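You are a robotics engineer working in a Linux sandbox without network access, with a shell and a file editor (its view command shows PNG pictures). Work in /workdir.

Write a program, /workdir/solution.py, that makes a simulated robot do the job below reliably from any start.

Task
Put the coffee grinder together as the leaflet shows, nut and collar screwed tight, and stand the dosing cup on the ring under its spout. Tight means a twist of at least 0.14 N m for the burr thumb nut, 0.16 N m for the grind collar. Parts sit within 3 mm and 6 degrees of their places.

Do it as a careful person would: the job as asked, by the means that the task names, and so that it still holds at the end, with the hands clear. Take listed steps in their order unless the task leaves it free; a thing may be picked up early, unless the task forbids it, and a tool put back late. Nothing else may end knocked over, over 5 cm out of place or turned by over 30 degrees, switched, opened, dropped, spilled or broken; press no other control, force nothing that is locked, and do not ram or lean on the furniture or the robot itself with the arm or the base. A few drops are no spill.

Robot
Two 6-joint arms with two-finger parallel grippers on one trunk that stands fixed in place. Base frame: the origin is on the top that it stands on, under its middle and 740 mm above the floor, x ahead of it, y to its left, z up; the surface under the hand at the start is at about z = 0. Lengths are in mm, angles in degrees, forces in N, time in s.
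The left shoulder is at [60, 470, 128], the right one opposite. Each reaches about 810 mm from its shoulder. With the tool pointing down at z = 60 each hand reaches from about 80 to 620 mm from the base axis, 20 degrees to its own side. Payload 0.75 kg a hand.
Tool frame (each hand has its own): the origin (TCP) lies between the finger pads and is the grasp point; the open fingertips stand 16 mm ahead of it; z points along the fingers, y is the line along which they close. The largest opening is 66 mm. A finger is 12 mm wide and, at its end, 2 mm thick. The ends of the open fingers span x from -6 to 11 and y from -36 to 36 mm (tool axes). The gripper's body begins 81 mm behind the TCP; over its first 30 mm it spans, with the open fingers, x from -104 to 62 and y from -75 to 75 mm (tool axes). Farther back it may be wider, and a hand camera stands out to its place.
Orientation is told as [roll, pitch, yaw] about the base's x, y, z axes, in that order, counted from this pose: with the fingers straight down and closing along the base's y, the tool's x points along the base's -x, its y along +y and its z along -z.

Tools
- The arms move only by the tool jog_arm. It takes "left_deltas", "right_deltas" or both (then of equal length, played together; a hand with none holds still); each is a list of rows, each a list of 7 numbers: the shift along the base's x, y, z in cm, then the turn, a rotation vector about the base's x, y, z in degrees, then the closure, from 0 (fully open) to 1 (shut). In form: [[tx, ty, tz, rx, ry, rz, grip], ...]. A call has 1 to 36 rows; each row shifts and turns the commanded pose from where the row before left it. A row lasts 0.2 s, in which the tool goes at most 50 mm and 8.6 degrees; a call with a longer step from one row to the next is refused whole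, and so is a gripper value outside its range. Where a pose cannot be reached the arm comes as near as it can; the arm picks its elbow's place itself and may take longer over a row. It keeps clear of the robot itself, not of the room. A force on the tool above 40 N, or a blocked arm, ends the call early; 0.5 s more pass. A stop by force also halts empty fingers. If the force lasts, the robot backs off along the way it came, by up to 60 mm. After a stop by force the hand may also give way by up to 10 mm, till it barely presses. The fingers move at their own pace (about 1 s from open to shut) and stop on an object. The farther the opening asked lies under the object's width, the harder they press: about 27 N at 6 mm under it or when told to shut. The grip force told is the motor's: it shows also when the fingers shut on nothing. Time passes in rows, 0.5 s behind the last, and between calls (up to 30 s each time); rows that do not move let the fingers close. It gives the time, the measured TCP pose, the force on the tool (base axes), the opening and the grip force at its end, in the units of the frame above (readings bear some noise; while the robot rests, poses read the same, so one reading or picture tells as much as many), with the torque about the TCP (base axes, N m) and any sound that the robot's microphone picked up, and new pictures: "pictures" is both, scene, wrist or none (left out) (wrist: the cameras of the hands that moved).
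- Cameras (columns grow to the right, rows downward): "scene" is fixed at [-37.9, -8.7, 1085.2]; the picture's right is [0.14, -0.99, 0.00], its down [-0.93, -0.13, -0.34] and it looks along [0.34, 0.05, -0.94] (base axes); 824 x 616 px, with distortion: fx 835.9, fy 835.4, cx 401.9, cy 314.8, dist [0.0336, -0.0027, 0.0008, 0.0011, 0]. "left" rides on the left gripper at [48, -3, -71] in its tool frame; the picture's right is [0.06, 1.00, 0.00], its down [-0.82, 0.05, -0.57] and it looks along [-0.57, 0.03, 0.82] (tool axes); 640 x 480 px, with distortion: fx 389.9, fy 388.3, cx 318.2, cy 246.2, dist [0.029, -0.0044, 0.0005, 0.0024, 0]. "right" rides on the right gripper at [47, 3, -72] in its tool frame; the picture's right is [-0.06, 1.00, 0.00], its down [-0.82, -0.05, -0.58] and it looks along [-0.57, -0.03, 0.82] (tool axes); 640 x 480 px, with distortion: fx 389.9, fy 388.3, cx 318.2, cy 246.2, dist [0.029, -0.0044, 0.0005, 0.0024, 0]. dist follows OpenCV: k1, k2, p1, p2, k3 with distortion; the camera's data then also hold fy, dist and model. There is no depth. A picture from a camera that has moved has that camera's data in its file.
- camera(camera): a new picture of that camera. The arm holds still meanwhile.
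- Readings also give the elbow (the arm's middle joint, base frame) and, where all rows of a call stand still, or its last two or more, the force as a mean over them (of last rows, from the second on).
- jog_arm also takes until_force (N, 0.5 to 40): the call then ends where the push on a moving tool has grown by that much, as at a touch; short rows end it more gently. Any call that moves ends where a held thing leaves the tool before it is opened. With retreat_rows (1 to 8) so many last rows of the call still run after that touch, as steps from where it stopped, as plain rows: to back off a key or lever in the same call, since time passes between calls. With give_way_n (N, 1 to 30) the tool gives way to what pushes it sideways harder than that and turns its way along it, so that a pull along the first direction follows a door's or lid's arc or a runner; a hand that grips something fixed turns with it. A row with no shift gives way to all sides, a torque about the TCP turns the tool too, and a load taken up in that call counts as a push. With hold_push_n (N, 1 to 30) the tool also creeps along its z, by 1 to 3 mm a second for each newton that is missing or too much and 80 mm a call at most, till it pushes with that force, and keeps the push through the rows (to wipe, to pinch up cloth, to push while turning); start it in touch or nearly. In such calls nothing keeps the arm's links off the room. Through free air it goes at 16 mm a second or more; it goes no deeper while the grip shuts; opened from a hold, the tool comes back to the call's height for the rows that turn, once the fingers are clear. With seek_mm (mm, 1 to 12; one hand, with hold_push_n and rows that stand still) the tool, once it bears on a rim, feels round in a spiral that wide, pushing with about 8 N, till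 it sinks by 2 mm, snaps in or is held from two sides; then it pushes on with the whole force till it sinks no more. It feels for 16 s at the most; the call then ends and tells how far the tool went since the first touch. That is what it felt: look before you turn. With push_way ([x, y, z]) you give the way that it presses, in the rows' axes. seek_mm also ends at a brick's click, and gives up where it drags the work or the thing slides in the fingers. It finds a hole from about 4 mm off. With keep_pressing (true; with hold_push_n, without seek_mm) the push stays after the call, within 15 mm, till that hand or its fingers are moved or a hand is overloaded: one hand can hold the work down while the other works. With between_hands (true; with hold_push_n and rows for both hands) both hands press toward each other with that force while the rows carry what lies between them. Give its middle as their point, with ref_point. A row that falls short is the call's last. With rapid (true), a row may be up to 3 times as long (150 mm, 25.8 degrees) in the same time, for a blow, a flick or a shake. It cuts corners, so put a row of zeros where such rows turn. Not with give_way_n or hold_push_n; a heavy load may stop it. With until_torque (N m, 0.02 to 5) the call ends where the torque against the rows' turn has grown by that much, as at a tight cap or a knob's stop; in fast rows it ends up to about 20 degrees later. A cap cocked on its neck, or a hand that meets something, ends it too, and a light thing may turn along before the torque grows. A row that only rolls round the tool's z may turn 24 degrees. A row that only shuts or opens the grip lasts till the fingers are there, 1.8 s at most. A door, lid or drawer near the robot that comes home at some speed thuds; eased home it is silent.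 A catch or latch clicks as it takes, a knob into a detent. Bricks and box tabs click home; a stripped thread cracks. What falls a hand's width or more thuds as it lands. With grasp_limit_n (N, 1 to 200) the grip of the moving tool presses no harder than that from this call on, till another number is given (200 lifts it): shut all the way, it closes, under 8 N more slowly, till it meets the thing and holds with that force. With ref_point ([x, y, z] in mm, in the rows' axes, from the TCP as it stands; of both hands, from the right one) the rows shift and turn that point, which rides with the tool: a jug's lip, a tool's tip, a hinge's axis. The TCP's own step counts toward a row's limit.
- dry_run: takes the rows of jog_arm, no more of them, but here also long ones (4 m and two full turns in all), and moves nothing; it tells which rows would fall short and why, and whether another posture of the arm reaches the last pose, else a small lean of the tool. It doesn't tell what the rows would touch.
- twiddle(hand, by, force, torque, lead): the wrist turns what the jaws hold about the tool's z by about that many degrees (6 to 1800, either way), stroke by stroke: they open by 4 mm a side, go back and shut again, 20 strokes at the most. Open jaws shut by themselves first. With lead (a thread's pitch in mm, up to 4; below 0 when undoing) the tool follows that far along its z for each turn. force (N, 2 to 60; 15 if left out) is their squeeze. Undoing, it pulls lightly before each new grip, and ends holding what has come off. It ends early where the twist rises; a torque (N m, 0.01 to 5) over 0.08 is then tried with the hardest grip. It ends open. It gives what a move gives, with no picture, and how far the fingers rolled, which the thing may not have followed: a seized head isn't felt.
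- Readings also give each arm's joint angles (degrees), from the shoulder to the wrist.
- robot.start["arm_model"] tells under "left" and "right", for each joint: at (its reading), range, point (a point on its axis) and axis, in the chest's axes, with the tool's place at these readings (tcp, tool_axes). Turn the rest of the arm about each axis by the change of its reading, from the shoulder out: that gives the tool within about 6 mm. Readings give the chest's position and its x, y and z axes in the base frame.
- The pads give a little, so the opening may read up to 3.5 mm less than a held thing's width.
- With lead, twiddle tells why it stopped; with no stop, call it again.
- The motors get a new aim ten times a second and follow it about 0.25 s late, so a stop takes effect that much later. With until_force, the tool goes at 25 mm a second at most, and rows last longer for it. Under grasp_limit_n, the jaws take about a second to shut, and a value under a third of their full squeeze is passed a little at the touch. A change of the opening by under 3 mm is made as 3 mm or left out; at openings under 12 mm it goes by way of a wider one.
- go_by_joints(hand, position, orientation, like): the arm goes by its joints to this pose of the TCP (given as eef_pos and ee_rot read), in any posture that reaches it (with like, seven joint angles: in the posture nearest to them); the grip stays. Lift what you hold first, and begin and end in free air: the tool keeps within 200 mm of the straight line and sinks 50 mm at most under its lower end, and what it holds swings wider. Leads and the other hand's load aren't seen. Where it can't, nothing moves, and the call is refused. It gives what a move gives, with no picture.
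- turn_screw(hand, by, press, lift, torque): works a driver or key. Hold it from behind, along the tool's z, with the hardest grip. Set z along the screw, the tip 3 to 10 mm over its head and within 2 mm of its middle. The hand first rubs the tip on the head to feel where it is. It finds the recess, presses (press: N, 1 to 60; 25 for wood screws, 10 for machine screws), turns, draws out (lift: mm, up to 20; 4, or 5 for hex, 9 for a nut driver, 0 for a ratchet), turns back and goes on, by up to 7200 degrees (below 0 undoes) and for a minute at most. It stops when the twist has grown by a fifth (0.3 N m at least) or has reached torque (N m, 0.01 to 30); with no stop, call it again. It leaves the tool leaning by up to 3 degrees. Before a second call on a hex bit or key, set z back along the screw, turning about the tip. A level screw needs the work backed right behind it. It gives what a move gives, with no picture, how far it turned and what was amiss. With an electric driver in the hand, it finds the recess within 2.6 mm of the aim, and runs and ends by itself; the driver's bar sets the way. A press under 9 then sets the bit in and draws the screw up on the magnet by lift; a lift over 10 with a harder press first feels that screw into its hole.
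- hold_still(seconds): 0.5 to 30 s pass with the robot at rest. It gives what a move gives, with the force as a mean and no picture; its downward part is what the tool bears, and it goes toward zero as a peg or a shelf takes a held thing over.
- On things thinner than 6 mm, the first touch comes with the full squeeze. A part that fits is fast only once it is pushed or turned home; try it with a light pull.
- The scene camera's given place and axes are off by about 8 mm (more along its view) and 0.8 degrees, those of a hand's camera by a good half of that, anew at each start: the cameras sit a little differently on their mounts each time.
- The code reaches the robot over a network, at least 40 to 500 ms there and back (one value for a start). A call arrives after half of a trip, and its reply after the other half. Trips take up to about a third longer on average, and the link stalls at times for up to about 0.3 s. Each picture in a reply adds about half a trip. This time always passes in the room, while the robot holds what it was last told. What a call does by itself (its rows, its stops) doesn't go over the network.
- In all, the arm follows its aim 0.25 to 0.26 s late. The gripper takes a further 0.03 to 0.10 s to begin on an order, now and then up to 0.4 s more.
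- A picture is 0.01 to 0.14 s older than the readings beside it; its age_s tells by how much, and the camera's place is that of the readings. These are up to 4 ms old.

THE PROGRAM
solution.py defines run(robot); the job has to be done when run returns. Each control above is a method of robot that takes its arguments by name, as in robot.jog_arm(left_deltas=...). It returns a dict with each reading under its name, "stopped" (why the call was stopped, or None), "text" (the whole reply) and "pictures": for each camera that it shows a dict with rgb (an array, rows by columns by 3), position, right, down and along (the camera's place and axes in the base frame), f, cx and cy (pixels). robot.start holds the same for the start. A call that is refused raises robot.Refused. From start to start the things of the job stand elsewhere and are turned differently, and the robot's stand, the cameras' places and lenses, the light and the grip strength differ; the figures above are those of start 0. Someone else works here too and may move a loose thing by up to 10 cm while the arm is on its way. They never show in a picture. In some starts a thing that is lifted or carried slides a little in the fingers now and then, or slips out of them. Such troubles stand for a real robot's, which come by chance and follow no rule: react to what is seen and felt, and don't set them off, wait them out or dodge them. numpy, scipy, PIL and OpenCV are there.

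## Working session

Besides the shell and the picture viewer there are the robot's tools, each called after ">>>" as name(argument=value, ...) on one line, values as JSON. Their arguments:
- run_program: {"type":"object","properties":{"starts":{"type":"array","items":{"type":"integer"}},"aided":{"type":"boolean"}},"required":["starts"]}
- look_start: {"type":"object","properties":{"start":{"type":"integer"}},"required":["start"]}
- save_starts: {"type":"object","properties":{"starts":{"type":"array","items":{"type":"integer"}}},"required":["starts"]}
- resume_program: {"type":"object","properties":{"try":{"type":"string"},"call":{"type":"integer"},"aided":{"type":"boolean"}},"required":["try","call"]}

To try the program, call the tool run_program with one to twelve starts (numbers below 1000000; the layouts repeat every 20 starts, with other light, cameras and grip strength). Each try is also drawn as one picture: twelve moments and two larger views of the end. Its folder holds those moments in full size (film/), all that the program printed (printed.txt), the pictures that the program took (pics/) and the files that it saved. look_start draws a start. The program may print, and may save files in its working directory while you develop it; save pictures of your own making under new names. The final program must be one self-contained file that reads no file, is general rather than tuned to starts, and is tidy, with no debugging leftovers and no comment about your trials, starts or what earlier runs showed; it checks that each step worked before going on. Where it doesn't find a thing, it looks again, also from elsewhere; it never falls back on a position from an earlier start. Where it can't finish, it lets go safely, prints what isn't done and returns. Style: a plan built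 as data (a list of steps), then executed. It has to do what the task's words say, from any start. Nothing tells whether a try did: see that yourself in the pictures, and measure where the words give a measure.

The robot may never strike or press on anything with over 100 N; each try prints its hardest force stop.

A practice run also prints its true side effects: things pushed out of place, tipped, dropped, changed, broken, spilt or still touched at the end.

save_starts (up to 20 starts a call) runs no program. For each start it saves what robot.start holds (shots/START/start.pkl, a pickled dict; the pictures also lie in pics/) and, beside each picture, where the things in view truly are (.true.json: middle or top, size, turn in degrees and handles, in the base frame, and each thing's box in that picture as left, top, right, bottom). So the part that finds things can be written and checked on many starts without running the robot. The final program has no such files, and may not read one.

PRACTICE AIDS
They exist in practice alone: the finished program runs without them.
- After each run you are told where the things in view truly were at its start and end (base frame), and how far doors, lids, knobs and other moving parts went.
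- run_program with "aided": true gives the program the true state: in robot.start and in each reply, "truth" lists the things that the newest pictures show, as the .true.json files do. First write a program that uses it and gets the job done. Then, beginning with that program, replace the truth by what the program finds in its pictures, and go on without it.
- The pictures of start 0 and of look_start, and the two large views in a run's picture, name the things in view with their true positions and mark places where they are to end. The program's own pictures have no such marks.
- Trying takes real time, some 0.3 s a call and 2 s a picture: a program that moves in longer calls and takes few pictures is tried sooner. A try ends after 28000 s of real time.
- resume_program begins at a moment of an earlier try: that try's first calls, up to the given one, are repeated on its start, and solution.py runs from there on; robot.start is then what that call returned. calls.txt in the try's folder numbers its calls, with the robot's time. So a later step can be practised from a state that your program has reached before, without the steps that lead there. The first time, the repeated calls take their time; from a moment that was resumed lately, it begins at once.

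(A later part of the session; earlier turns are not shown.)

View /workdir/pics/a.png

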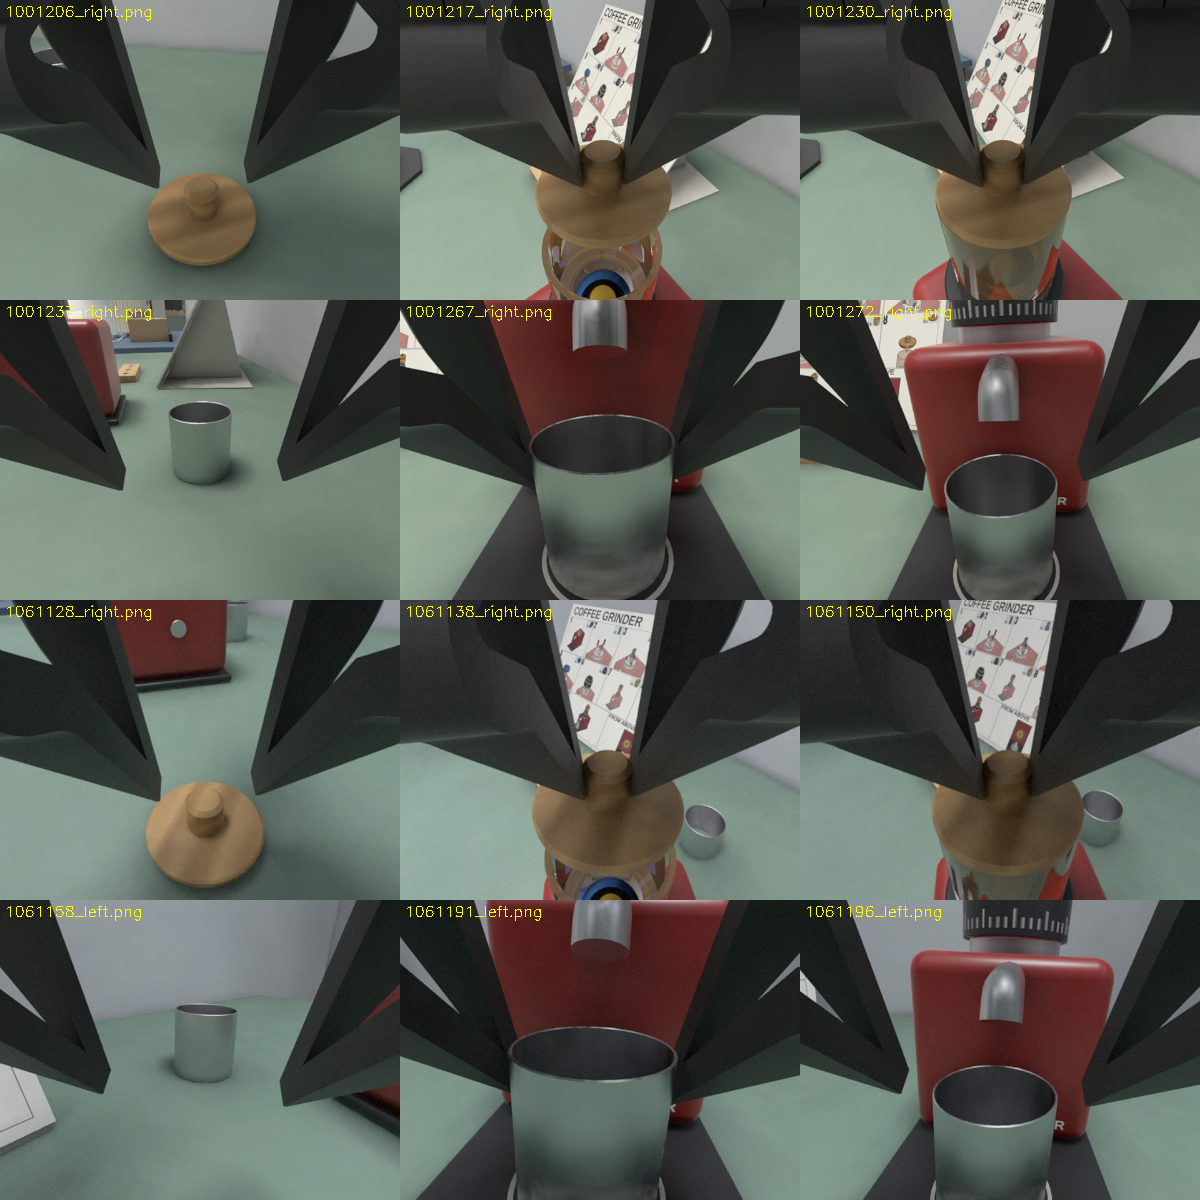

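```bash
cd /workdir; sed -n 560,1100p dev/final_a.py
```

```text
    surprise: float

    @property
    def merit(self):
        return self.support - .003 * self.surprise ** 2


def slide(picture, shape, pose, covariance, others):
    """Shifts the outline over the picture, as far as the covariance allows, to where it fits best."""
    lines = visible_edges(shape, pose, others)
    if len(lines) < 12:
        return 0, pose
    pixels, normals = imaged(picture, pose, lines[::1 + len(lines) // 160])
    slopes = pixel_slopes(picture, pose, np.tile(shape.centre, (2, 1)), np.eye(2))
    doubt = slopes @ covariance @ slopes.T + .25 * np.eye(2)
    span = np.minimum(3.5 * np.sqrt(np.diag(doubt)), 70).astype(int) // 2
    moves = 2 * np.array(list(product(*(range(-s, s + 1) for s in span))))
    bins = np.rint(np.arctan2(normals[:, 1], normals[:, 0]) * picture.BINS / np.pi).astype(int) % picture.BINS
    at = np.rint(pixels).astype(int) + moves[:, None]
    height, width = picture.free.shape
    found = picture.ridges[bins, at[..., 1].clip(0, height - 1), at[..., 0].clip(0, width - 1)]
    usable = picture.usable(at)
    score = (found * usable).sum(1) / 255 / (usable.sum(1) + .15 * len(pixels) + 5)
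    score -= .004 * ((moves @ np.linalg.inv(doubt)) * moves).sum(1)
    best = score.argmax()
    return score[best], pose @ exp(covariance @ slopes.T @ np.linalg.solve(doubt, moves[best]))


def winding(picture, coil, pose, others):
    """From 0.5 to 1: how plainly a coil's turns show. Also 1 where the picture cannot resolve them."""
    points = unhidden(coil.front(inv(pose)[:3, 3]), pose, others)
    pixels = picture.project(apply(pose, points[:, :3]))
    usable = picture.usable(pixels)
    pitch = norm(np.subtract(*picture.project(apply(pose, [coil.centre, coil.centre + coil.PITCH * Z]))))
    if pitch < 4.5 or usable.sum() < 40:
        return 1
    waves = np.tanh(5 * picture.read(picture.texture, pixels)) * np.exp(1j * points[:, 3])
    return min(.5 + 6 * abs(waves[usable].mean()), 1)


def refine(picture, shape, pose, expected, covariance, others):
    """Draws the edges of a shape onto those of the picture."""
    prior = np.linalg.inv(covariance)
    for step, width in enumerate((3, 3, 2, 2, 1.4, 1.4, 1, 1, .8, .8, .8, .8)):
        if step in (0, 4, 8):
            lines = visible_edges(shape, pose, others)
            lines = lines[picture.usable(imaged(picture, pose, lines)[0])]
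            if len(lines) < 12:
                return None
        pixels, normals = imaged(picture, pose, lines)
        offsets, trust = picture.offsets(pixels, normals, width)
        slopes = pixel_slopes(picture, pose, lines[:, :3], normals)
        weighted = slopes.T * trust / (.4 ** 2 * (1 + len(lines) / 40))
        information, pull = weighted @ slopes, weighted @ offsets
        departure = log(inv(expected) @ pose)
        twist = np.linalg.solve(information + prior, pull - prior @ departure)
        pose = pose @ exp(twist)
    size, axes = np.linalg.eigh(information)
    root = np.sqrt(np.maximum(size, 1e-9))
    support = trust.mean() * (winding(picture, shape, pose, others) if isinstance(shape, Coil) else 1)
    return Fit(pose, (axes * root).T, axes.T @ (pull - information @ twist) / root,
               support, len(lines), float(np.sqrt(departure @ prior @ departure)))


def locate(picture, shape, guesses, covariance, others=(), keep=2):
    """The best fit that the guessed poses lead to, or None."""
    slid = sorted(((*slide(picture, shape, guess, covariance, others), guess) for guess in guesses),
                  key=lambda entry: -entry[0])
    fits = [refine(picture, shape, pose, guess, covariance, others) for _, pose, guess in slid[:keep]]
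    return max(filter(None, fits), key=lambda fit: fit.merit, default=None)


class Likeness:
    """How a held part looked in its hand's camera: the fine texture at points of its surface."""
    SLIDES = np.array(list(product(np.arange(-5, 5.1, .8), [0], np.arange(-9, 9.1, .6), range(-24, 25, 3))))
    NUDGES = np.array(list(product((0, -1, 1), repeat=4))) * (1, .5, 1, 4)

    def __init__(self, picture, shape, pose, pivot):
        self.pose, self.pivot = pose, pivot
        outline = picture.project(apply(pose, shape.skin))
        pixels = np.stack(np.meshgrid(*np.linspace(outline.min(0), outline.max(0), 64).T), -1).reshape(-1, 2)
        rays = picture.rays(pixels) @ pose[:3, :3]
        points = np.tile(inv(pose)[:3, 3], (len(rays), 1))
        for _ in range(25):
            points += rays * np.minimum(shape.distance(points), 50)[:, None]
        points = points[(shape.distance(points) < .2) & picture.usable(pixels)]
        self.points = np.random.default_rng(0).permutation(points)
        self.texture = self.sample(picture, np.zeros((1, 4)), None)[0]

    def drop_hidden(self, others):
        rows = unhidden(np.c_[self.points, self.texture], self.pose, others)
        self.points, self.texture = rows[:, :3], rows[:, 3]

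    def motions(self, slides):
        """A slide is a shift in the part's frame and a turn about the line between the pads."""
        T = np.tile(np.eye(4), (len(slides), 1, 1))
        T[:, :3, :3] = Rotation.from_rotvec(slides[:, 3:] * DEG * Y).as_matrix()
        T[:, :3, 3] = slides[:, :3] + self.pivot
        return T @ shift(-self.pivot)

    def sample(self, picture, slides, count):
        poses = self.pose @ self.motions(slides)
        pixels = picture.project(self.points[:count] @ poses[:, :3, :3].swapaxes(1, 2) + poses[:, None, :3, 3])
        return np.tanh(5 * cv2.remap(picture.texture, np.float32(pixels), None, cv2.INTER_LINEAR))

    def merits(self, picture, slides, count=None):
        then = unit(self.texture[:count])
        batches = np.array_split(slides, 1 + len(slides) // 400)
        agreement = [unit(self.sample(picture, some, count)) @ then for some in batches]
        return np.concatenate(agreement) - .02 * norm(slides * (2, 3, .5, .3))

    def track(self, picture):
        """The likeliest slide since then, its merit, and the merit of no slide at all."""
        results = []
        for slide in [np.zeros(4), *self.SLIDES[np.argsort(-self.merits(picture, self.SLIDES, 400))[:4]]]:
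            for step in (.4, .4, .2, .2, .1):
                merits = self.merits(picture, slide + step * self.NUDGES)
                slide = slide + step * self.NUDGES[merits.argmax()]
            results.append((slide, merits.max()))
        return *max(results, key=itemgetter(1)), self.merits(picture, np.zeros((1, 4)))[0]


# ---------------------------------------------------------------- the map

SHOVED, SEATED, LOOSE = spread(4, .01, .01, 2), spread(.7, 1, 1, .01), spread(3.5, 4, 5, .01)


class Place:
    """One stay of a thing: its pose in the world, or in the tool frame of the hand that holds it.

    sigma tells how well the pose was known at first, and drift how the thing may stray from it later.
    """

    def __init__(self, shape, pose, sigma, drift=SHOVED, hand=None):
        self.shape, self.pose, self.expected = shape, pose, pose
        self.sigma, self.drift, self.hand, self.likeness = sigma, drift, hand, None


@dataclass(eq=False)
class Thing:
    """A thing with its colours; a part also has the height and width at which it is pinched."""
    name: str
    shape: object
    colours: list
    pinch: float = 0
    width: float = 0
    squeeze: float = 200
    place: Place = None
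    last_spot: np.ndarray = field(default_factory=lambda: np.zeros(3))
    taken_from: np.ndarray = None
    misses: tuple = ()

    @property
    def middle(self):
        return apply(self.place.pose, self.shape.centre)

    def put(self, pose, sigma, drift=SHOVED, hand=None):
        self.place = Place(self.shape, pose, sigma, drift, hand)
        return self

    def hold(self, hand, pose, shift_sigma, pivot_sigma):
        self.put(pose, np.array([shift_sigma, .25, shift_sigma, .6 * DEG, pivot_sigma * DEG, 1e-4]), None, hand)


def inventory():
    """The things, in the order in which they are sought. A colour bounds brightness, greenness and warmth."""
    red = (-2, 1), (-1, -.24), (.1, 1)
    white = (.15, 1), (-.16, -.05), (-.02, .12)
    pine = (-.2, 1), (-.15, -.02), (.13, .32)
    blue = (-2, 1), (-.3, .05), (-1, -.14)
    black = (-3, -.55), (-.2, -.01), (-.07, .07)
    oak = (-.6, 1), (-.15, -.01), (.17, .4)
    amber = (-1.1, -.25), (-.15, .01), (.08, .32)
    brass = (-1, 1), (.02, .4), (.2, .7)
    steel = (-.9, 1), (-.2, -.05), (-.06, .06)
    dim = (-2, -.22), (-.2, .04), (-.06, .06)
    return [
        Thing("grinder", Grinder(), [red]),
        Thing("leaflet", Leaflet(), [white]),
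        Thing("ring burr", RING, [blue], pinch=25.5, width=57.5),
        Thing("collar", COLLAR, [black], pinch=44.5, width=57.5),
        Thing("lid", LID, [oak], pinch=19, width=17.7),
        Thing("spring block", Box([0, 0, 8], [75, 22, 8], 1), [pine]),
        Thing("hopper", HOPPER, [amber], pinch=56, width=57.5, squeeze=15),
        Thing("cup", CUP, [steel], pinch=42, width=54, squeeze=15),
        Thing("thumb nut", NUT, [brass], pinch=8.5, width=19.9),
        Thing("cone burr", CONE, [steel, dim], pinch=26, width=17.7),
        *(Thing(f"spring {number}", SPRING, [steel], pinch=20, width=9.6) for number in (1, 2, 3)),
    ]


@dataclass
class Sight:
    hand: str
    joints: dict
    place: Place
    pose: np.ndarray
    rows: np.ndarray
    values: np.ndarray


class World:
    """The things and the rigs, adjusted together to everything that the cameras have seen."""
    JITTER = spread(.25, .25, .05, .05)

    def __init__(self):
        self.rigs = {hand: Rig(hand) for hand in SIDE}
        self.things, self.sights = {thing.name: thing for thing in inventory()}, []
        self.slots = {hand: 18 * i + np.arange(18) for i, hand in enumerate(SIDE)}
        self.covariance = np.diag(np.tile(Rig.SIGMA, 2) ** 2)
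        self.grinder, self.wall = self.things["grinder"], 640

    def pose(self, place, joints):
        return self.rigs[place.hand].tool(joints[place.hand]) @ place.pose if place.hand else place.pose

    def camera(self, picture):
        rig = self.rigs[picture.hand]
        return rig.tool(picture.joints[picture.hand]) @ rig.mount

    def predict(self, hand, joints, place):
        """A place's pose in a camera's frame, and its slopes for the errors of both rigs."""
        rig, slopes = self.rigs[hand], np.zeros((6, 36))
        if place.hand == hand:
            seen = inv(rig.mount) @ place.pose
        else:
            pose, (tool, twists) = self.pose(place, joints), rig.twists(joints[hand])
            seen, into = inv(tool @ rig.mount) @ pose, adjoint(inv(pose))
            slopes[:, self.slots[hand][:12]] = -into @ twists
            if place.hand:
                slopes[:, self.slots[place.hand][:12]] = into @ self.rigs[place.hand].twists(joints[place.hand])[1]
        slopes[:, self.slots[hand][12:]] = -adjoint(inv(seen))
        return seen, slopes

    def noise(self, hand, place, seen):
        """What a single picture may differ by from the map, through the readings and the shape's flaws."""
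        shape, flaw = place.shape, place.shape.flaw
        sizing = np.r_[shape.centre - inv(seen)[:3, 3], 0, 0, 0] * flaw / shape.widest
        jitter = adjoint(inv(seen)) * self.JITTER * (place.hand != hand)
        misfit = adjoint(shift(shape.centre)) * spread(flaw / 1.5, flaw * 2, 70 * flaw / shape.radius, .1)
        return np.outer(sizing, sizing) + jitter @ jitter.T + misfit @ misfit.T

    def expect(self, picture, place):
        """Where a place should be in the camera's frame, with the covariance of that."""
        seen, slopes = self.predict(picture.hand, picture.joints, place)
        if place in self.slots:
            index, slopes = np.r_[:36, self.slots[place]], np.hstack([slopes, np.eye(6)])
            doubt = slopes @ self.covariance[np.ix_(index, index)] @ slopes.T
        else:
            doubt = slopes @ self.covariance[:36, :36] @ slopes.T + np.diag(place.sigma ** 2)
        return seen, 2 * doubt + self.noise(picture.hand, place, seen)

    def known(self, *but):
        return [thing for thing in self.things.values() if thing.place and thing not in but]

    def blockers(self, picture, but):
        view = inv(self.camera(picture))
        return [(thing.shape, view @ self.pose(thing.place, picture.joints)) for thing in self.known(but)]

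    def record(self, picture, place, fit):
        noise = self.noise(picture.hand, place, fit.pose)
        whiten = np.linalg.inv(np.linalg.cholesky(np.eye(6) + fit.rows @ noise @ fit.rows.T))
        self.sights.append(Sight(picture.hand, picture.joints, place, fit.pose,
                                 whiten @ fit.rows, whiten @ fit.values))
        if place not in self.slots:
            self.slots[place] = len(self.covariance) + np.arange(6)
            self.covariance = block_diag(self.covariance, np.diag(place.sigma ** 2))

    def adjust(self, rounds=2):
        """Robust Gauss-Newton steps over all rigs and places."""
        places = list(self.slots)[2:]
        weight = np.concatenate([Rig.SIGMA] * 2 + [place.sigma for place in places]) ** -2.
        for _ in range(rounds):
            departure = np.concatenate([rig.errors for rig in self.rigs.values()]
                                       + [log(inv(place.expected) @ place.pose) for place in places])
            normal, pull = np.diag(weight), -weight * departure
            for sight in self.sights:
                seen, slopes = self.predict(sight.hand, sight.joints, sight.place)
                miss = sight.values - sight.rows @ log(inv(sight.pose) @ seen)
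                rows, index = sight.rows @ np.hstack([slopes, np.eye(6)]), np.r_[:36, self.slots[sight.place]]
                trust = 1 / np.sqrt(1 + miss @ miss / 9)
                normal[np.ix_(index, index)] += trust * rows.T @ rows
                pull[index] += trust * rows.T @ miss
            self.covariance = np.linalg.inv(normal)
            step = self.covariance @ pull
            for hand, rig in self.rigs.items():
                rig.correct(rig.errors + step[self.slots[hand]])
            for place in places:
                place.pose = place.pose @ exp(step[self.slots[place]])

    def fit(self, picture, thing, place=None):
        """Fits a thing's edges near where it is expected; None if too little of it shows."""
        place = place or thing.place
        seen, covariance = self.expect(picture, place)
        if isinstance(thing.shape, Coil) and abs(self.pose(place, picture.joints)[2, 2]) < .3:
            picture = picture.hues
        return locate(picture, thing.shape, [seen], covariance, self.blockers(picture, thing))

    def sight(self, picture, thing, least=.5):
        """Enters a picture of a thing in the map; returns the fit, or None if there is no good one."""
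        fit = self.fit(picture, thing)
        if fit is None or fit.support < least:
            return None
        self.record(picture, thing.place, fit)
        return fit

    def follow(self, picture, thing):
        """Corrects the map by a picture of a thing. True: it shows; False: it is gone; None: no telling."""
        old = thing.place
        if old.hand == picture.hand:
            return self.follow_load(picture, thing)
        places = [old] if old.drift is None else [old, Place(thing.shape, old.pose, old.drift, old.drift)]
        options = [(fit, place) for place in places if (fit := self.fit(picture, thing, place))]
        if not options:
            return None
        fit, place = max(options, key=lambda option: option[0].merit + .05 * (option[1] is old))
        if fit.support < .5:
            return None if fit.support > .36 or fit.count < 25 else False
        thing.place = place
        self.record(picture, place, fit)
        self.adjust(1 + (place is not old))
        return True

    def follow_load(self, picture, part):
        """Follows a part in the camera's own hand, where it looks the same for as long as it does not slide."""
        old, steady = part.place, False
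        if old.likeness:
            old.likeness.drop_hidden(self.blockers(picture, part))
        if old.likeness and len(old.likeness.points) > 50:
            slide, merit, unmoved = old.likeness.track(picture)
            steady = .12 < merit < unmoved + .1
            if not steady:
                doubt = .4 * norm(slide * (1, 1, .6, .2)) + 12 * max(.35 - merit, 0)
                motion = old.likeness.motions(slide[None] * (merit > .5))[0]
                part.hold(old.hand, old.pose @ motion, .5 + doubt, 1 + 2 * doubt)
        if not steady and not isinstance(part.shape, Coil) and self.sight(picture, part):
            self.adjust()
        seen = self.predict(picture.hand, picture.joints, part.place)[0]
        part.place.likeness = Likeness(picture, part.shape, seen, part.pinch * Z)
        return steady


# ---------------------------------------------------------------- keeping clear

FULL_OPENING, LIFT, BACK = 66, 45, 32
GRIPPER_BODY = np.array([*product((-32, -2, 28), (-75, -50, -25, 0, 25, 50, 75), (-81, -108)),
                         *product((-106, -80, -55), (-23, 0, 23), (-99, -145)),
                         *product((42, 62), (-10, 10), (-72, -102))], float)
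CUBE = np.array(list(product((-1, 1), repeat=3)))


def finger_points(opening):
    fingers = Fingers(opening)
    sections = [fingers.corners(side, depth) for side in (1, -1)
                for depth in (0, 4, 8, 13, 19, 26, 34, 43, 53, 65, 80)]
    return np.vstack(sections + [(corners + np.roll(corners, 1, 0)) / 2 for corners in sections])


def limb_balls(frames):
    """Centres and radii of balls that cover an arm up to its gripper."""
    shoulder, elbow, wrist, tool = (frames[i][..., None, :3, 3] for i in (0, 2, 3, 5))
    share = np.linspace(0, 1, 7)[1:, None]
    centres = [shoulder + (elbow - shoulder) * share, elbow + (wrist - elbow) * share,
               wrist + (tool - wrist) * share[:2]]
    return np.concatenate(centres, -2), np.r_[[55] * 6, [45] * 8]


ARM_FOOT = Turned([(0, 0), (110, 0), (110, 20), (72, 20), (72, 85), (56, 85), (56, 160), (0, 160)], [], [])
PEDESTAL = Turned([(0, 0), (52, 0), (52, 52), (46, 52), (46, 80), (32, 80), (32, 112), (0, 112)], [], [])
FIXTURES = [(PEDESTAL, np.eye(4)), (Box([0, 0, 400], [18, 18, 400], 18), shift(100 * Z) @ turn(Y, -25))]
FIXTURES += [(shape, shift([60, 470 * side, 0])) for side in SIDE.values()
             for shape in (ARM_FOOT, Box([-130, 0, 35], [75, 75, 35], 5))]


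class Room:
    """Distances from one arm, with its load, to all else that is known."""

    def __init__(self, world, hand, joints, opening, ignore=()):
        self.rig, self.wall = world.rigs[hand], world.wall
        things = world.known(*ignore)
        load = [apply(t.place.pose, t.shape.skin) for t in things if t.place.hand == hand]
        self.points = np.vstack([GRIPPER_BODY, finger_points(opening)] + load)
        self.padding = 5. * (np.arange(len(self.points)) < len(GRIPPER_BODY))
        self.solids = FIXTURES + [(t.shape, world.pose(t.place, joints)) for t in things if t.place.hand != hand]
        other = opposite(hand)
        frames = world.rigs[other].frames(joints[other])
        centres, radii = limb_balls(frames)
        self.balls = np.vstack([centres, apply(frames[-1], [(-50, 0, -100), (0, 0, -100), (0, 0, -25)])])
        self.radii = np.r_[radii, 85, 95, 60]

    def distance(self, points):
        """From points to the wall and to the things on the table."""
        gap = self.wall - points[..., 0]
        squares = (points * points).sum(-1)
        for shape, pose in self.solids:
            centre = apply(pose, shape.centre)
            near = squares - 2 * points @ centre + centre @ centre < (shape.radius + 90) ** 2
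            if near.any():
                gap[near] = np.minimum(gap[near], shape.distance(apply(inv(pose), points[near])))
        return gap

    def clearance(self, postures):
        frames = self.rig.frames(np.atleast_2d(postures))
        tool, hand = frames[-1], len(self.points)
        centres, sizes = limb_balls(frames)
        points = self.points @ tool[:, :3, :3].swapaxes(1, 2) + tool[:, None, :3, 3]
        points, radii = np.concatenate([points, centres[:, 3:]], 1), np.r_[self.padding, sizes[3:]]
        gap = np.minimum(points[..., 2], self.distance(points))
        few = np.r_[:len(GRIPPER_BODY):2, len(GRIPPER_BODY):hand:11, hand:len(radii)]
        gap[:, few] = np.minimum(gap[:, few], (norm(points[:, few, None] - self.balls) - self.radii).min(-1))
        upper_arm = norm(points[:, few[few < hand], None] - centres[:, None, :5]).min(-1) - 45
        off_axis = norm(frames[3][:, :2, 3] - self.rig.shoulder[:2]) - 40
        return np.min([(gap - radii).min(1), upper_arm.min(1), off_axis], axis=0).clip(max=50)

    def passable(self, a, b, margin):
        count = 2 + int(abs(b - a) @ (550, 550, 450, 220, 220, 110) / max(margin, 8))
        return self.clearance(np.linspace(a, b, count)).min() >= margin

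    def route(self, start, goal, margin=25):
        """Postures that lead from start to goal, found by growing a tree from each end."""
        margin = min(margin, self.clearance([start, goal]).min() - 3)
        dice, trees = np.random.default_rng(0), ([[start]], [[goal]])
        raised = np.array([0, -25, -10, 0, 0, 0]) * DEG
        if self.passable(start, goal, margin):
            return [goal]
        for attempt in range(300):
            middle = start + (goal - start) * dice.random() + raised * dice.random()
            via = np.clip(middle + dice.normal(size=6) * min(5 + attempt, 35) * DEG, *JOINT_RANGE)
            if self.clearance(via)[0] < 30:
                continue
            links = []
            for tree in trees:
                nearest = sorted(tree, key=lambda path: len(path) + norm(path[-1] - via))[:3]
                links.append(next((path for path in nearest if self.passable(path[-1], via, margin)), None))
                if links[-1]:
                    tree.append(links[-1] + [via])
            if all(links):
                return links[0][1:] + [via] + links[1][::-1]
        raise Trouble("no free way for the arm")


def opposite(hand):
    return "left" if hand == "right" else "right"


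# ---------------------------------------------------------------- moving an arm

RESTING = {hand: np.array([-15 * side, -32, 103, 0, 109, 0]) * DEG for hand, side in SIDE.items()}


class Arm:
    """One arm. Its joints stick: each comes to rest short of its aim, by an amount that is learnt."""

    def __init__(self, hand, cell):
        self.hand, self.cell, self.rig = hand, cell, cell.world.rigs[hand]
        self.closure, self.snags = 0., []
        self.lag = np.c_[[0, -.15, -.4, 0, 0, 0], [.15, .53, .38, .14, .24, .17]] * DEG
        self.lag_doubt = np.tile(np.diag([.3, .06]) ** 2 * DEG ** 2, (6, 1, 1))
        self.aim, self.anchored = self.lead(self.q, 0), False

    def reading(self, name):
        return self.cell.reply[f"{self.hand}_{name}"]

    @property
    def q(self):
        rotation = Rotation.from_euler("xyz", self.reading("ee_rot"), degrees=True).as_matrix()
        return posture(frame(rotation * (-1, 1, -1), self.reading("eef_pos") - self.rig.shoulder))

    @property
    def tool(self):
        return self.rig.tool(self.q)

    @property
    def opening(self):
        return self.reading("width")

    @property
    def other(self):
        return self.cell.arms[opposite(self.hand)]

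    @property
    def load(self):
        return next((thing for thing in self.cell.world.known() if thing.place.hand == self.hand), None)

    def grips(self, part):
        return -4 < self.opening - part.width < 2

    def joints(self, pose):
        q = self.rig.joints(pose)
        if not np.isfinite(q).all():
            raise Trouble(f"the {self.hand} arm cannot reach that far")
        return q

    def rows(self, aims, pace):
        """Rows of jog_arm through these aims, and the aim after each."""
        rows, after, last = [], [], self.aim
        for aim in aims:
            count = 1
            while True:
                steps = np.linspace(last, aim, count + 1)
                poses = chain(steps)[-1]
                shifts = np.diff(poses[:, :3, 3], axis=0)
                turns = Rotation.from_matrix(poses[1:, :3, :3] @ poses[:-1, :3, :3].swapaxes(1, 2)).as_rotvec() / DEG
                excess = max(norm(shifts).max() / pace, norm(turns).max() / 8.4)
                if excess <= 1:
                    break
                count = max(count + 1, int(count * excess))
            rows += np.c_[shifts / 10, turns, np.full(count, self.closure)].tolist()
            after += list(steps[1:])
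            last = aim
        return rows, after

    def play(self, aims, pace=45, **options):
        """Moves the aim through these postures; returns why the robot stopped early, or None."""
        rows, after = self.rows(aims, pace)
        for first in range(0, len(rows), 36):
            reply = self.cell.call("jog_arm", **{self.hand + "_deltas": rows[first:first + 36]}, **options)
            self.aim = after[first:first + 36][-1]
            if reply["stopped"] or "out of reach" in reply["text"]:
                self.aim, self.anchored = self.q, False
                return reply["stopped"] or "out of reach"
        return None

    def anchor(self):
        """Commands the aim outright, so that the rows count from a known pose."""
        if self.anchored:
            return
        pose = chain(self.aim)[-1]
        orientation = Rotation.from_matrix(pose[:3, :3] * (-1, 1, -1)).as_euler("xyz", degrees=True)
        like = self.aim / DEG * np.where([1, 0, 0, 1, 0, 1], -SIDE[self.hand], 1)
        with suppress(Trouble):
            self.cell.call("go_by_joints", hand=self.hand, position=(pose[:3, 3] + self.rig.shoulder).tolist(),
                           orientation=orientation.tolist(), like=np.insert(like, 2, 0).tolist())
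            self.anchored = True

    def lag_at(self, q):
        """Each joint's sag and its slack to either side; the shoulder's grow with the arm's weight on it."""
        lag = self.lag.copy()
        lag[1] += (6.7 * np.sin(q[1] + .2) + 4 * np.sin(q[1] + q[2])) * np.array([-.15, .07]) * DEG
        return lag

    def lead(self, q, heading):
```

```bash
cd /workdir; sed -n 1100,1640p dev/final_a.py
```

```text
    def lead(self, q, heading):
        """The aim at which the joints come to rest at q when they move this way."""
        sag, slack = self.lag_at(q).T
        return q + sag + slack * np.sign(heading)

    def learn(self, before, travelled):
        q = self.q
        for joint, (moved, miss) in enumerate(zip(q - before, self.aim - self.lead(q, q - before))):
            doubt = self.lag_doubt[joint]
            doubt[0, 0] += (.005 * travelled) ** 2 + (.07 * DEG) ** 2
            if abs(moved) > .5 * DEG:
                way = np.array([1, np.sign(moved)])
                gain = doubt @ way / (way @ doubt @ way + (.2 * DEG) ** 2)
                self.lag[joint] += gain * miss
                doubt -= np.outer(gain, way @ doubt)
        off, slack = self.aim - self.lead(q, 0), self.lag_at(q)[:, 1] + .1 * DEG
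        self.lag[:, 0] += off - np.clip(off, -slack, slack)

    def push(self, path, pace=4):
        """Aims along these postures; the soft joints give way to whatever the hand meets."""
        headings = np.diff([self.q, *path], axis=0)
        aims = [self.lead(q, heading * (abs(heading) > .06 * DEG)) for q, heading in zip(path, headings)]
        stopped = self.play(aims + aims[-1:], pace)
        if stopped:
            self.snags.append(path[-1])
            raise Trouble(f"the {self.hand} arm stopped: {stopped}")

    def move(self, path, pace=45):
        """Moves through free air along these postures."""
        before = [self.q, *path]
        self.push(path, pace)
        if self.anchored:
            self.learn(before[-2], abs(path[-1] - before[0]).max())

    def line(self, pose):
        """Postures that take the tool straight to a pose."""
        start = self.tool
        way = log(inv(start) @ pose)
        count = 1 + int(norm(way[:3]) / 20 + norm(way[3:]) / (10 * DEG))
        return [self.joints(start @ exp(way * share)) for share in np.linspace(0, 1, count + 1)[1:]]

    def glide(self, pose, pace=8):
        self.move(self.line(pose), pace)

    def settle(self, pose, point, across=.5, along=1.2, tries=12):
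        """Corrects the pose until a point of the tool frame is where it should be, or something is in the way."""
        self.anchor()
        goal, lag, in_vain = apply(pose, point), self.lag.copy(), 0
        for attempt in range(tries):
            tool = self.tool
            miss = apply(tool, point) - goal
            level = abs(miss[2]) < along * (1 + attempt / 8)
            aligned = norm(log(inv(tool) @ pose)[3:]) < (1 + attempt / 4) * DEG
            if level and aligned and norm(miss[:2]) < across * (1 + attempt / 12):
                break
            if in_vain > 6.5:
                self.lag = lag
                self.push([self.q])
                break
            wanted = frame((tool if aligned else pose)[:3, :3], 0)
            self.move([self.joints(shift(goal + level * miss[2] * Z - apply(wanted, point)) @ wanted)], pace=10)
            moved = norm(apply(self.tool, point) - apply(tool, point))
            in_vain = in_vain + norm(miss) if moved < .35 * norm(miss) else 0
        if norm(apply(self.tool, point) - goal) > 2 + 2 * along:
            self.snags.append(self.q)
            raise Trouble(f"the {self.hand} hand does not get to the spot")

    def room(self):
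        return Room(self.cell.world, self.hand, self.cell.joints, self.opening)

    def withdraw(self):
        """Backs the hand out of a tight spot, the way along which it gains the most room."""
        for _ in range(3):
            room, tool = self.room(), self.tool
            best, goal = room.clearance(self.q)[0], None
            if best >= 20:
                return
            sideways = [turn(Z, yaw)[:3, 0] for yaw in range(0, 360, 45)]
            for way in [Z, -tool[:3, 2], *(unit(Z + side) for side in sideways), *sideways]:
                path = self.rig.joints(np.array([shift(way * step) @ tool for step in (2, 5, 9, 14, 21, 30)]))
                if comfort(path).min() > -5:
                    gaps = room.clearance(path)
                    if (merit := gaps.min() + .1 * (gaps[-1] - gaps.min()) + way[2]) > best:
                        best, goal = merit, shift(30 * way) @ tool
            if goal is None:
                return
            self.glide(goal)

    def travel(self, goal):
        self.withdraw()
        self.anchor()
        self.move(self.room().route(self.q, goal))

    def approach(self, pose):
        """Brings the hand to just behind a pose, the last stretch along its fingers."""
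        near = pose @ shift(-BACK * Z)
        farther = [q for back in (28, 14) if comfort(q := self.rig.joints(near @ shift(-back * Z))) >= 0]
        self.travel(farther[0] if farther else self.joints(near))
        self.glide(near)

    def rise(self, height):
        self.glide(shift(height * Z) @ self.tool, 10)

    def rest(self):
        if abs(self.q - RESTING[self.hand]).max() > 3 * DEG:
            self.travel(RESTING[self.hand])

    def set_opening(self, opening, **options):
        closure = float(np.clip(1 - opening / FULL_OPENING, 0, 1))
        if closure != self.closure or options:
            self.closure = closure
            self.play([self.aim] * 2, **options)


class Cell:
    """The robot with its latest readings, and what is known of the things around it."""

    def __init__(self, robot):
        self.robot, self.reply, self.world = robot, robot.start, World()
        self.arms = {hand: Arm(hand, self) for hand in SIDE}

    def call(self, tool, **arguments):
        try:
            self.reply = {**self.reply, "stopped": None, **getattr(self.robot, tool)(**arguments)}
        except self.robot.Refused as refusal:
            raise Trouble(f"{tool} was refused: {refusal}") from refusal
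        return self.reply

    @property
    def joints(self):
        return {hand: arm.q for hand, arm in self.arms.items()}

    def snapshot(self, arm):
        arm.play([arm.aim], pictures="wrist")
        return Picture(self.reply["pictures"][arm.hand], arm.hand, self.joints)

    def picture(self, arm):
        """A new picture from an arm's camera, with the robot's own parts left out."""
        picture = self.snapshot(arm)
        view = inv(self.world.camera(picture))
        for each in self.arms.values():
            for hull in Fingers(each.opening).hulls():
                picture.hide(picture.free, apply(view @ each.tool, hull), 4)
            for centre in limb_balls(each.rig.frames(each.q))[0][:9 if each is arm else None]:
                picture.hide(picture.free, apply(view, centre + 32 * CUBE), 4)
        picture.hide(picture.free, apply(view @ arm.other.tool, GRIPPER_BODY), 4)
        return picture

    def look(self, arm, *things):
        """Takes a picture and corrects the map by it; tells for each thing whether it shows."""
        picture = self.picture(arm)
        return [self.world.follow(picture, thing) for thing in things]


# ---------------------------------------------------------------- finding things

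TABLE_DEPTH = 850
TABLE = (-.6, .4), (-.05, .05), (-.06, .06)
HIDDEN, OTHER, BARE, HIT = range(4)


def resting(shape, rest):
    """The pose of a shape that lies in this attitude on the table, with its middle over the origin."""
    skin = apply(rest, shape.skin)
    return shift(-np.r_[skin[:, :2].mean(0), 0 if upright(rest) else skin[:, 2].min() - .6]) @ rest


class Search:
    """Looks over the table for the silhouette of a shape in a thing's colour, in several pictures at once."""

    def __init__(self, world, pictures, thing, shape):
        self.shape, self.views, self.wall = shape, [], world.wall
        self.middle, self.step = shape.skin.mean(0), .9 * shape.radius ** .5
        scales = np.linspace(.55, 1.45, 97)[np.random.default_rng(0).permutation(97)]
        self.probes = self.middle + scales[:, None] * (np.resize(shape.skin, (97, 3)) - self.middle)
        self.inner = scales < 1
        self.solids = FIXTURES + [(t.shape, t.place.pose) for t in world.known(thing) if not t.place.hand]
        for picture in pictures:
            view, shown = inv(world.camera(picture)), picture.free.copy()
            for skin in (apply(pose, other.skin) for other, pose in self.solids):
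                picture.hide(shown, apply(view, np.vstack([skin, skin * (1, 1, 0)])), 1)
            shown[[0, -1]] = shown[:, [0, -1]] = 0
            marks = np.where(picture.coloured(thing.colours), HIT, np.where(picture.coloured([TABLE]), BARE, OTHER))
            self.views.append((picture, view, np.uint8(marks * shown)))

    def read(self, points, widen=0):
        """What each picture shows at the points."""
        for picture, view, marks in self.views:
            seen = apply(view, points)
            marks = cv2.dilate(marks, np.ones((widen, widen))) * (marks > 0) if widen else marks
            yield picture.read(marks, picture.project(seen)) * (seen[..., 2] > 60)

    def contrast(self, poses):
        """How much more of the colour lies inside the silhouette than around it, where the table should show."""
        points = np.float32(self.probes @ poses[:, :3, :3].swapaxes(1, 2) + poses[:, None, :3, 3])
        worth = np.where(self.inner[:, None], (0, 0, 0, 1), (0, -.4, 0, -1))
        total, seen = np.zeros((2,) + points.shape[:2])
        for marks in self.read(points):
            total, seen = total + worth[range(len(worth)), marks], seen + (marks != HIDDEN)
        return sum(total[:, part].sum(1) / (seen[:, part].sum(1) + 40) for part in (self.inner, ~self.inner))

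    def polish(self, pose, twist):
        for share in (.6, .6, .3, .3, .15):
            pivot = shift(apply(pose, self.middle))
            poses = np.array([pivot @ shift(self.step * (x * X + y * Y)) @ turn(Z, yaw * twist) @ inv(pivot) @ pose
                              for x, y, yaw in product((0, -share, share), repeat=3)])
            scores = self.contrast(poses)
            pose = poses[scores.argmax()]
        return scores.max(), pose

    def best(self, rests, count, around=0 * Z, within=np.inf):
        """The likeliest poses on the table near a spot, each with its contrast."""
        rests = np.array([resting(self.shape, rest) for rest in rests])
        height = np.mean([apply(rest, self.middle)[2] for rest in rests])
        area = (max(self.wall - TABLE_DEPTH + 15, -70), max(self.wall - 30, 660)), (-650, 650)
        spots = np.stack(np.meshgrid(*(np.arange(*span, self.step) for span in area), [height]), -1).reshape(-1, 3)
        spots = spots[norm((spots - around)[:, :2]) < within]
        marks = np.reshape(list(self.read(np.float32(spots), widen=int(2 * self.step))), (len(self.views), len(spots)))
        spots = spots[(marks == HIT).sum(0) > .4 * (marks != HIDDEN).sum(0) + .3]
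        for shape, pose in self.solids:
            spots = spots[shape.distance(apply(inv(pose), spots)) > 0]
        if not len(spots):
            return []
        poses = np.tile(rests, (len(spots), 1, 1, 1))
        poses[..., :2, 3] += spots[:, None, :2]
        scores = np.max([self.contrast(poses[:, k]) for k in range(0, len(rests), 1 + len(rests) // 3)], axis=0)
        poses = poses[np.argsort(-scores)[:150]].reshape(-1, 4, 4)
        scores, found = self.contrast(poses), []
        while len(found) < count and scores.max() > .05:
            pose = poses[scores.argmax()]
            found.append(self.polish(pose, 12))
            scores[norm(((poses - pose) @ np.r_[self.middle, 1])[:, :2]) < 1.5 * self.shape.radius] = 0
        return sorted(found, key=lambda entry: -entry[0])

    def fits_in(self, pose):
        skin = apply(pose, self.shape.skin)
        return all(shape.distance(apply(inv(where), skin)).min() > -4 for shape, where in self.solids)


def showing(world, pictures, thing, place):
    """The pictures in which enough of a thing would show, those with the most first."""
    counts = []
    for picture in pictures:
        seen = world.predict(picture.hand, picture.joints, place)[0]
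        pixels = picture.project(apply(seen, thing.shape.skin))
        counts.append(picture.usable(pixels).mean() * (apply(seen, thing.shape.centre)[2] > 60))
    return [pictures[i] for i in np.argsort(counts)[::-1] if counts[i] > .3]


def sight_in_all(world, pictures, thing):
    for picture in showing(world, pictures, thing, thing.place):
        if world.sight(picture, thing, least=.6) and thing.name == "grinder":
            world.adjust()
    world.adjust()


def find_grinder(world, pictures):
    grinder, body = world.grinder, Grinder.body
    for _, pose in Search(world, pictures, grinder, body).best(body.rests[:6], 1):
        poses = [shift(apply(pose, body.centre) * (1, 1, 0)) @ turn(Z, yaw) @ shift(-body.centre * (1, 1, 0))
                 for yaw in range(0, 360, 10)]
        places = [Place(grinder.shape, pose, spread(20, .2, .2, 8)) for pose in poses]
        for picture in showing(world, pictures, grinder, places[0]):
            guesses = [world.expect(picture, place)[0] for place in places]
            fit = locate(picture, grinder.shape, guesses, world.expect(picture, places[0])[1], keep=10)
            if fit and fit.support > .68 and fit.count > 150:
                pose = world.camera(picture) @ fit.pose
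                grinder.put(shift(pose[:3, 3] * (1, 1, 0)) @ turn(Z, bearing(pose[:3, 0])), spread(40, .2, .2, 10))
                world.record(picture, grinder.place, fit)
                world.adjust(3)
                sight_in_all(world, [other for other in pictures if other is not picture], grinder)
                return True
    return False


def find_wall(world, pictures):
    """The wall stands where the table ends."""
    depths = np.arange(560, 900, 5)
    spots = np.stack(np.meshgrid(np.arange(-400, 401, 20), depths, [0]), -1)[:, :, 0, [1, 0, 2]]
    marks = np.array(list(Search(world, pictures, world.grinder, Grinder.body).read(spots)))
    lead = np.cumsum((marks == BARE).sum((0, 2)) - (marks == OTHER).sum((0, 2)))
    world.wall = depths[lead.argmax()]


def at_rest(thing, pose):
    """A place on a level top, which leaves a thing free only to shift along it and turn on it."""
    if not thing.width:
        return Place(thing.shape, pose, np.array([8, 8, 4, 1 * DEG, 1 * DEG, 3 * DEG]))
    if upright(pose):
        return Place(thing.shape, pose, spread(4, .2, .2, .01))
    up = abs(pose[2, :3])
    sigma = np.r_[.1 + 4 * np.sqrt(1.0001 - up ** 2), (.3 + 8 * up[:2]) * DEG, 1e-4]
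    return Place(thing.shape, pose, sigma, sigma)


def backing(world, pictures, thing, place):
    """How well the edges in the pictures bear out a place."""
    fits = [fit for picture in showing(world, pictures, thing, place)[:5] if (fit := world.fit(picture, thing, place))]
    return sum(fit.support * fit.count for fit in fits) / (sum(fit.count for fit in fits) + 20)


def candidates(search, thing, around, within):
    """Poses at which a thing's colour shows, with their contrasts; a part within range may have fallen over."""
    shape = thing.shape
    if not thing.width:
        return search.best(shape.rests, 5, around, within)
    found = search.best(shape.rests[:1], 5, around, within)
    for contrast, pose in search.best(shape.rests[1:], 3, around, within) if np.isfinite(within) else ():
        spot = shift(apply(pose, search.middle) * (1, 1, 0))
        found += [(contrast, search.polish(spot @ resting(shape, rest), 0)[1]) for rest in shape.rests[1:]]
    return [(contrast, pose) for contrast, pose in found if search.fits_in(pose)]


def find(world, pictures, thing, around=0 * Z, within=np.inf):
    """Seeks a thing on the table, within a range of a spot, and enters it in the map."""
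    axis, thing.place, verdicts = thing.place.pose[:3, 2] if thing.place else Z, None, []
    if thing.name == "grinder":
        return find_grinder(world, pictures)
    for contrast, pose in candidates(Search(world, pictures, thing, thing.shape), thing, around, within):
        place = at_rest(thing, pose)
        merit = backing(world, pictures, thing, place) + contrast / 2
        misses = sum(norm(apply(pose, thing.shape.centre) - spot) < 12 for spot in thing.misses)
        if merit > .68 + .03 * misses ** 2 or not thing.width and contrast > .25:
            verdicts.append((merit - .1 * misses + .03 * pose[:3, 2] @ axis, place))
    if verdicts:
        thing.place = max(verdicts, key=itemgetter(0))[1]
        sight_in_all(world, pictures, thing)
    return bool(verdicts)


# ---------------------------------------------------------------- choosing postures

PINCH = np.array([3, 0, 13.5])
TILTS = (18, 28, 8, 36, 44, 52, 62, 70, -10, -22, -32)
FALLEN_TILTS = (18, 28, 36, 44, 52, 62, 75, 90, 118, 128, -28, -44, -52, -62, -90, -128)
SPINS = np.arange(0, 360, 4)
SPUN = np.array([turn(Z, spin) for spin in SPINS])


def grip(height, tilt):
    """The tool's pose in the frame of a part that it pinches at this height."""
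    return tool_pose(height * Z, 0, tilt) @ shift(-PINCH)


def off_table(poses):
    """Raises tool poses a little where the fingertips would graze the table."""
    tips = np.vstack([Fingers(20).corners(side, 0) for side in (1, -1)])
    lowest = (poses[..., 2, :3] @ tips.T).min(-1) + poses[..., 2, 3]
    return poses + np.multiply.outer(np.clip(1.3 - lowest, 0, 2.2), shift(Z) - np.eye(4))


@dataclass
class Goal:
    """Where a part may go: a way for its foot in the frame of a base, and a turn to follow there."""
    base: Thing
    way: np.ndarray
    twist: int = 0


@dataclass
class Grasp:
    """An arm and its grip, which counts from a stance: the part's frame, spun or taken from its other end."""
    arm: Arm
    stance: np.ndarray
    grip: np.ndarray

    def on(self, part):
        return off_table(part.place.pose @ self.stance @ self.grip)

    def held(self, part):
        """The part's pose in the tool frame once the pads have centred it and squared it up."""
        pose = inv(self.arm.tool) @ part.place.pose @ self.stance
        pinch = apply(pose, part.pinch * Z) * (1, 0, 1)
        return shift(pinch) @ turn(Y, bearing(pose[[2, 0], 2])) @ shift(-part.pinch * Z)


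@dataclass
class Course:
    """How an arm brings the part that it holds along a way; points are in the base's frame."""
    arm: Arm
    part: Thing
    base: Thing
    way: np.ndarray
    spin: float

    @property
    def foot(self):
        return apply(inv(self.base.place.pose) @ self.arm.tool, self.part.place.pose[:3, 3])

    def tool(self, foot, turned=0):
        return self.base.place.pose @ shift(foot) @ turn(Z, self.spin - turned) @ inv(self.part.place.pose)

    def glide(self, foot, across, along):
        if norm(self.foot - foot) > 6:
            self.arm.glide(self.tool(foot))
        self.arm.settle(self.tool(foot), self.part.place.pose[:3, 3], across, along)

    def press(self, *feet):
        self.arm.push([self.arm.joints(self.tool(foot)) for foot in feet])

    def rub(self, foot, radius):
        self.press(*circle(foot, radius, 10)[:, :3], foot)


def planning_room(arm, part, opening):
    return Room(arm.cell.world, arm.hand, RESTING, min(opening, FULL_OPENING), [part])


def effort(arm, room, poses):
    """How awkward it is at each spin to pass through these tool poses; infinite where it cannot be done."""
    paths, efforts = arm.rig.joints(np.stack(poses, 1)), np.full(len(poses[0]), np.inf)
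    reached = comfort(paths).min(1) >= 0
    paths = paths[reached]
    gaps = room.clearance(paths.reshape(-1, 6)).reshape(paths.shape[:2])
    cost = ((8 / (abs(gaps) + 1)).sum(1) + 12 / (3 + comfort(paths).min(1))
            + abs(paths[..., [3, 5]]).max(1).sum(1) / (90 * DEG)
            + sum(4 * np.exp(-(norm(paths - snag).min(1) / (25 * DEG)) ** 2) for snag in arm.snags))
    efforts[reached] = np.where(gaps.min(1) >= 1, cost, np.inf)
    return efforts


def efforts_round(arm, room, base, feet, hold):
    """The efforts of taking a part's foot through points of a base's frame, and of backing off."""
    poses = [base.place.pose @ shift(foot) @ SPUN @ hold for foot in feet]
    return effort(arm, room, poses + [poses[-1] @ shift(-back * Z) for back in (12, BACK)])


def best_grasp(arm, part, hold):
    """The easiest stance at which to take a part with this grip, as (effort, grasp)."""
    stances = np.concatenate([end @ SPUN for end in part.shape.ends[:1 if upright(part.place.pose) else None]])
    poses = off_table(part.place.pose @ stances @ hold)
    efforts = effort(arm, planning_room(arm, part, part.width + 18),
                     [poses @ shift(-back * Z) for back in (0, 12, BACK, 60)] + [shift(LIFT * Z) @ poses])
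    return efforts.min(), Grasp(arm, stances[efforts.argmin()], hold)


def best_course(arm, part, hold, goals):
    """The easiest goal and spin for a part that is held with this grip, as (effort, course)."""
    room, options = planning_room(arm, part, part.width + 7), [(np.inf, None)]
    for goal in goals:
        ending = efforts_round(arm, room, goal.base, goal.way[-1:], hold)
        efforts = np.mean([np.roll(ending, k) for k in range(1 + goal.twist // SPINS[1])], axis=0)
        if np.isfinite(efforts).any():
            efforts = (efforts + efforts_round(arm, room, goal.base, goal.way, hold)) / 2
            options.append((efforts.min(), Course(arm, part, goal.base, goal.way, SPINS[efforts.argmin()])))
    return min(options, key=itemgetter(0))


def choose_grasp(cell, part, goals):
    """The easiest grasp from which the same hand can bring a part to one of the goals, or None."""
    best, chosen = np.inf, None
    tilts, height = (TILTS, part.pinch) if upright(part.place.pose) else (FALLEN_TILTS, part.pinch + 2)
    for tilt, arm in product(tilts, cell.arms.values()):
        hold = grip(height, tilt)
        taking, grasp = best_grasp(arm, part, hold)
        total = taking + abs(tilt - TILTS[0]) / 10
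        if total < best and (total := total + best_course(arm, part, hold, goals)[0]) < best:
            best, chosen = total, grasp
    return chosen


def free_spots(world, part):
    """Some clear spots on the table that both arms reach."""
    room = Room(world, "left", RESTING, FULL_OPENING, [part])
    spots = np.array(list(product(range(165, 500, 15), range(-300, 301, 15), [0])), float)
    gaps = np.minimum(room.distance(spots + 20 * Z) - part.shape.widest, 130)
    cost = np.max([norm(spots - rig.shoulder) for rig in world.rigs.values()], axis=0) - 2 * gaps
    cost[gaps < 35], chosen = np.inf, []
    while len(chosen) < 4 and np.isfinite(cost.min()):
        chosen.append(spots[cost.argmin()])
        cost[norm(spots - chosen[-1]) < 70] = np.inf
    return chosen


def table_goal(pose):
    return Goal(Thing("table", None, []).put(pose, None), np.outer((LIFT, 6, 1.5), pose[2, :3]))


def table_goals(world, part):
    """Lists of goals on the table: standing, then leaning and lying with the top towards the robot."""
    spots = free_spots(world, part)
    for lean, yaws in ((0, [0]), (60, [120, 180, 240]), (90, [120, 180, 240])):
        yield [table_goal(shift(spot) @ resting(part.shape, turn(Z, yaw) @ turn(Y, lean)))
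               for spot in spots for yaw in yaws]


@dataclass
class Stroke:
    """The spins about the grinder's axis through which an arm turns a part that sits at this height."""
    arm: Arm
    grip: np.ndarray
    spins: np.ndarray
    height: float
    spin: float = None

    def tool(self, spin):
        return self.arm.cell.world.grinder.place.pose @ shift(self.height * Z) @ turn(Z, spin) @ self.grip

    def postures(self, first, last):
        self.spin = last
        spins = np.linspace(first, last, 2 + int(abs(last - first) / 6))[1:]
        return [self.arm.joints(self.tool(spin)) for spin in spins]

    def twists(self, split=1):
        """Turns step by step, and yields the twist after each step."""
        spins = np.linspace(*self.spins[[0, -1]], 1 + split * (len(self.spins) - 1))
        for first, last in zip(spins, spins[1:]):
            self.arm.push(self.postures(first, last), 20)
            yield self.arm.reading("ft_torque")[2]


def best_stroke(cell, part, height, end):
    """The longest stroke for a part whose foot goes down the grinder's axis from a height to its end."""
    options = []
    for tilt, arm in product((0, 10, 20, 28, 36, 44, 52), cell.arms.values()):
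        room, hold = planning_room(arm, part, part.width + 10), grip(part.pinch, tilt)
        efforts = efforts_round(arm, room, cell.world.grinder, np.outer((end, height), Z), hold)
        for start in range(len(SPINS)):
            run = np.roll(efforts[::-1], start + 1)[:71]
            count = np.cumprod(run < np.min(efforts) + 4).sum()
            if count > 8:
                stroke = Stroke(arm, hold, SPINS[start] - SPINS[:count:2], height)
                options.append((count / 2 - tilt / 7 - run[:count].mean(), stroke))
    if not options:
        raise Trouble(f"neither arm can turn the {part.name}")
    return max(options, key=itemgetter(0))[1]


VIEW_OPTIONS = sorted(product((0, 40, 90, 160), range(-180, 180, 20), (0, -12, 12, -24, 24, -40)),
                      key=lambda option: abs(np.array(option)) @ (1 / 35, 1 / 30, 1 / 12))


def viewpoint(arm, target, distance, yaw, tilt):
    """The free posture nearest to this view from which the camera sees a target, or None."""
    room = arm.room()
    for farther, turned, tipped in VIEW_OPTIONS:
        pose = tool_pose(0 * Z, yaw + turned, tilt + tipped)
        camera = pose @ arm.rig.mount
        q = arm.rig.joints(shift(target - apply(camera, (distance + farther) * Z)) @ pose)
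        if comfort(q) >= 0 and room.clearance(q)[0] > 28:
            if room.distance(target - np.outer(range(50, int(distance + farther), 10), camera[:3, 2])).min() > 3:
```

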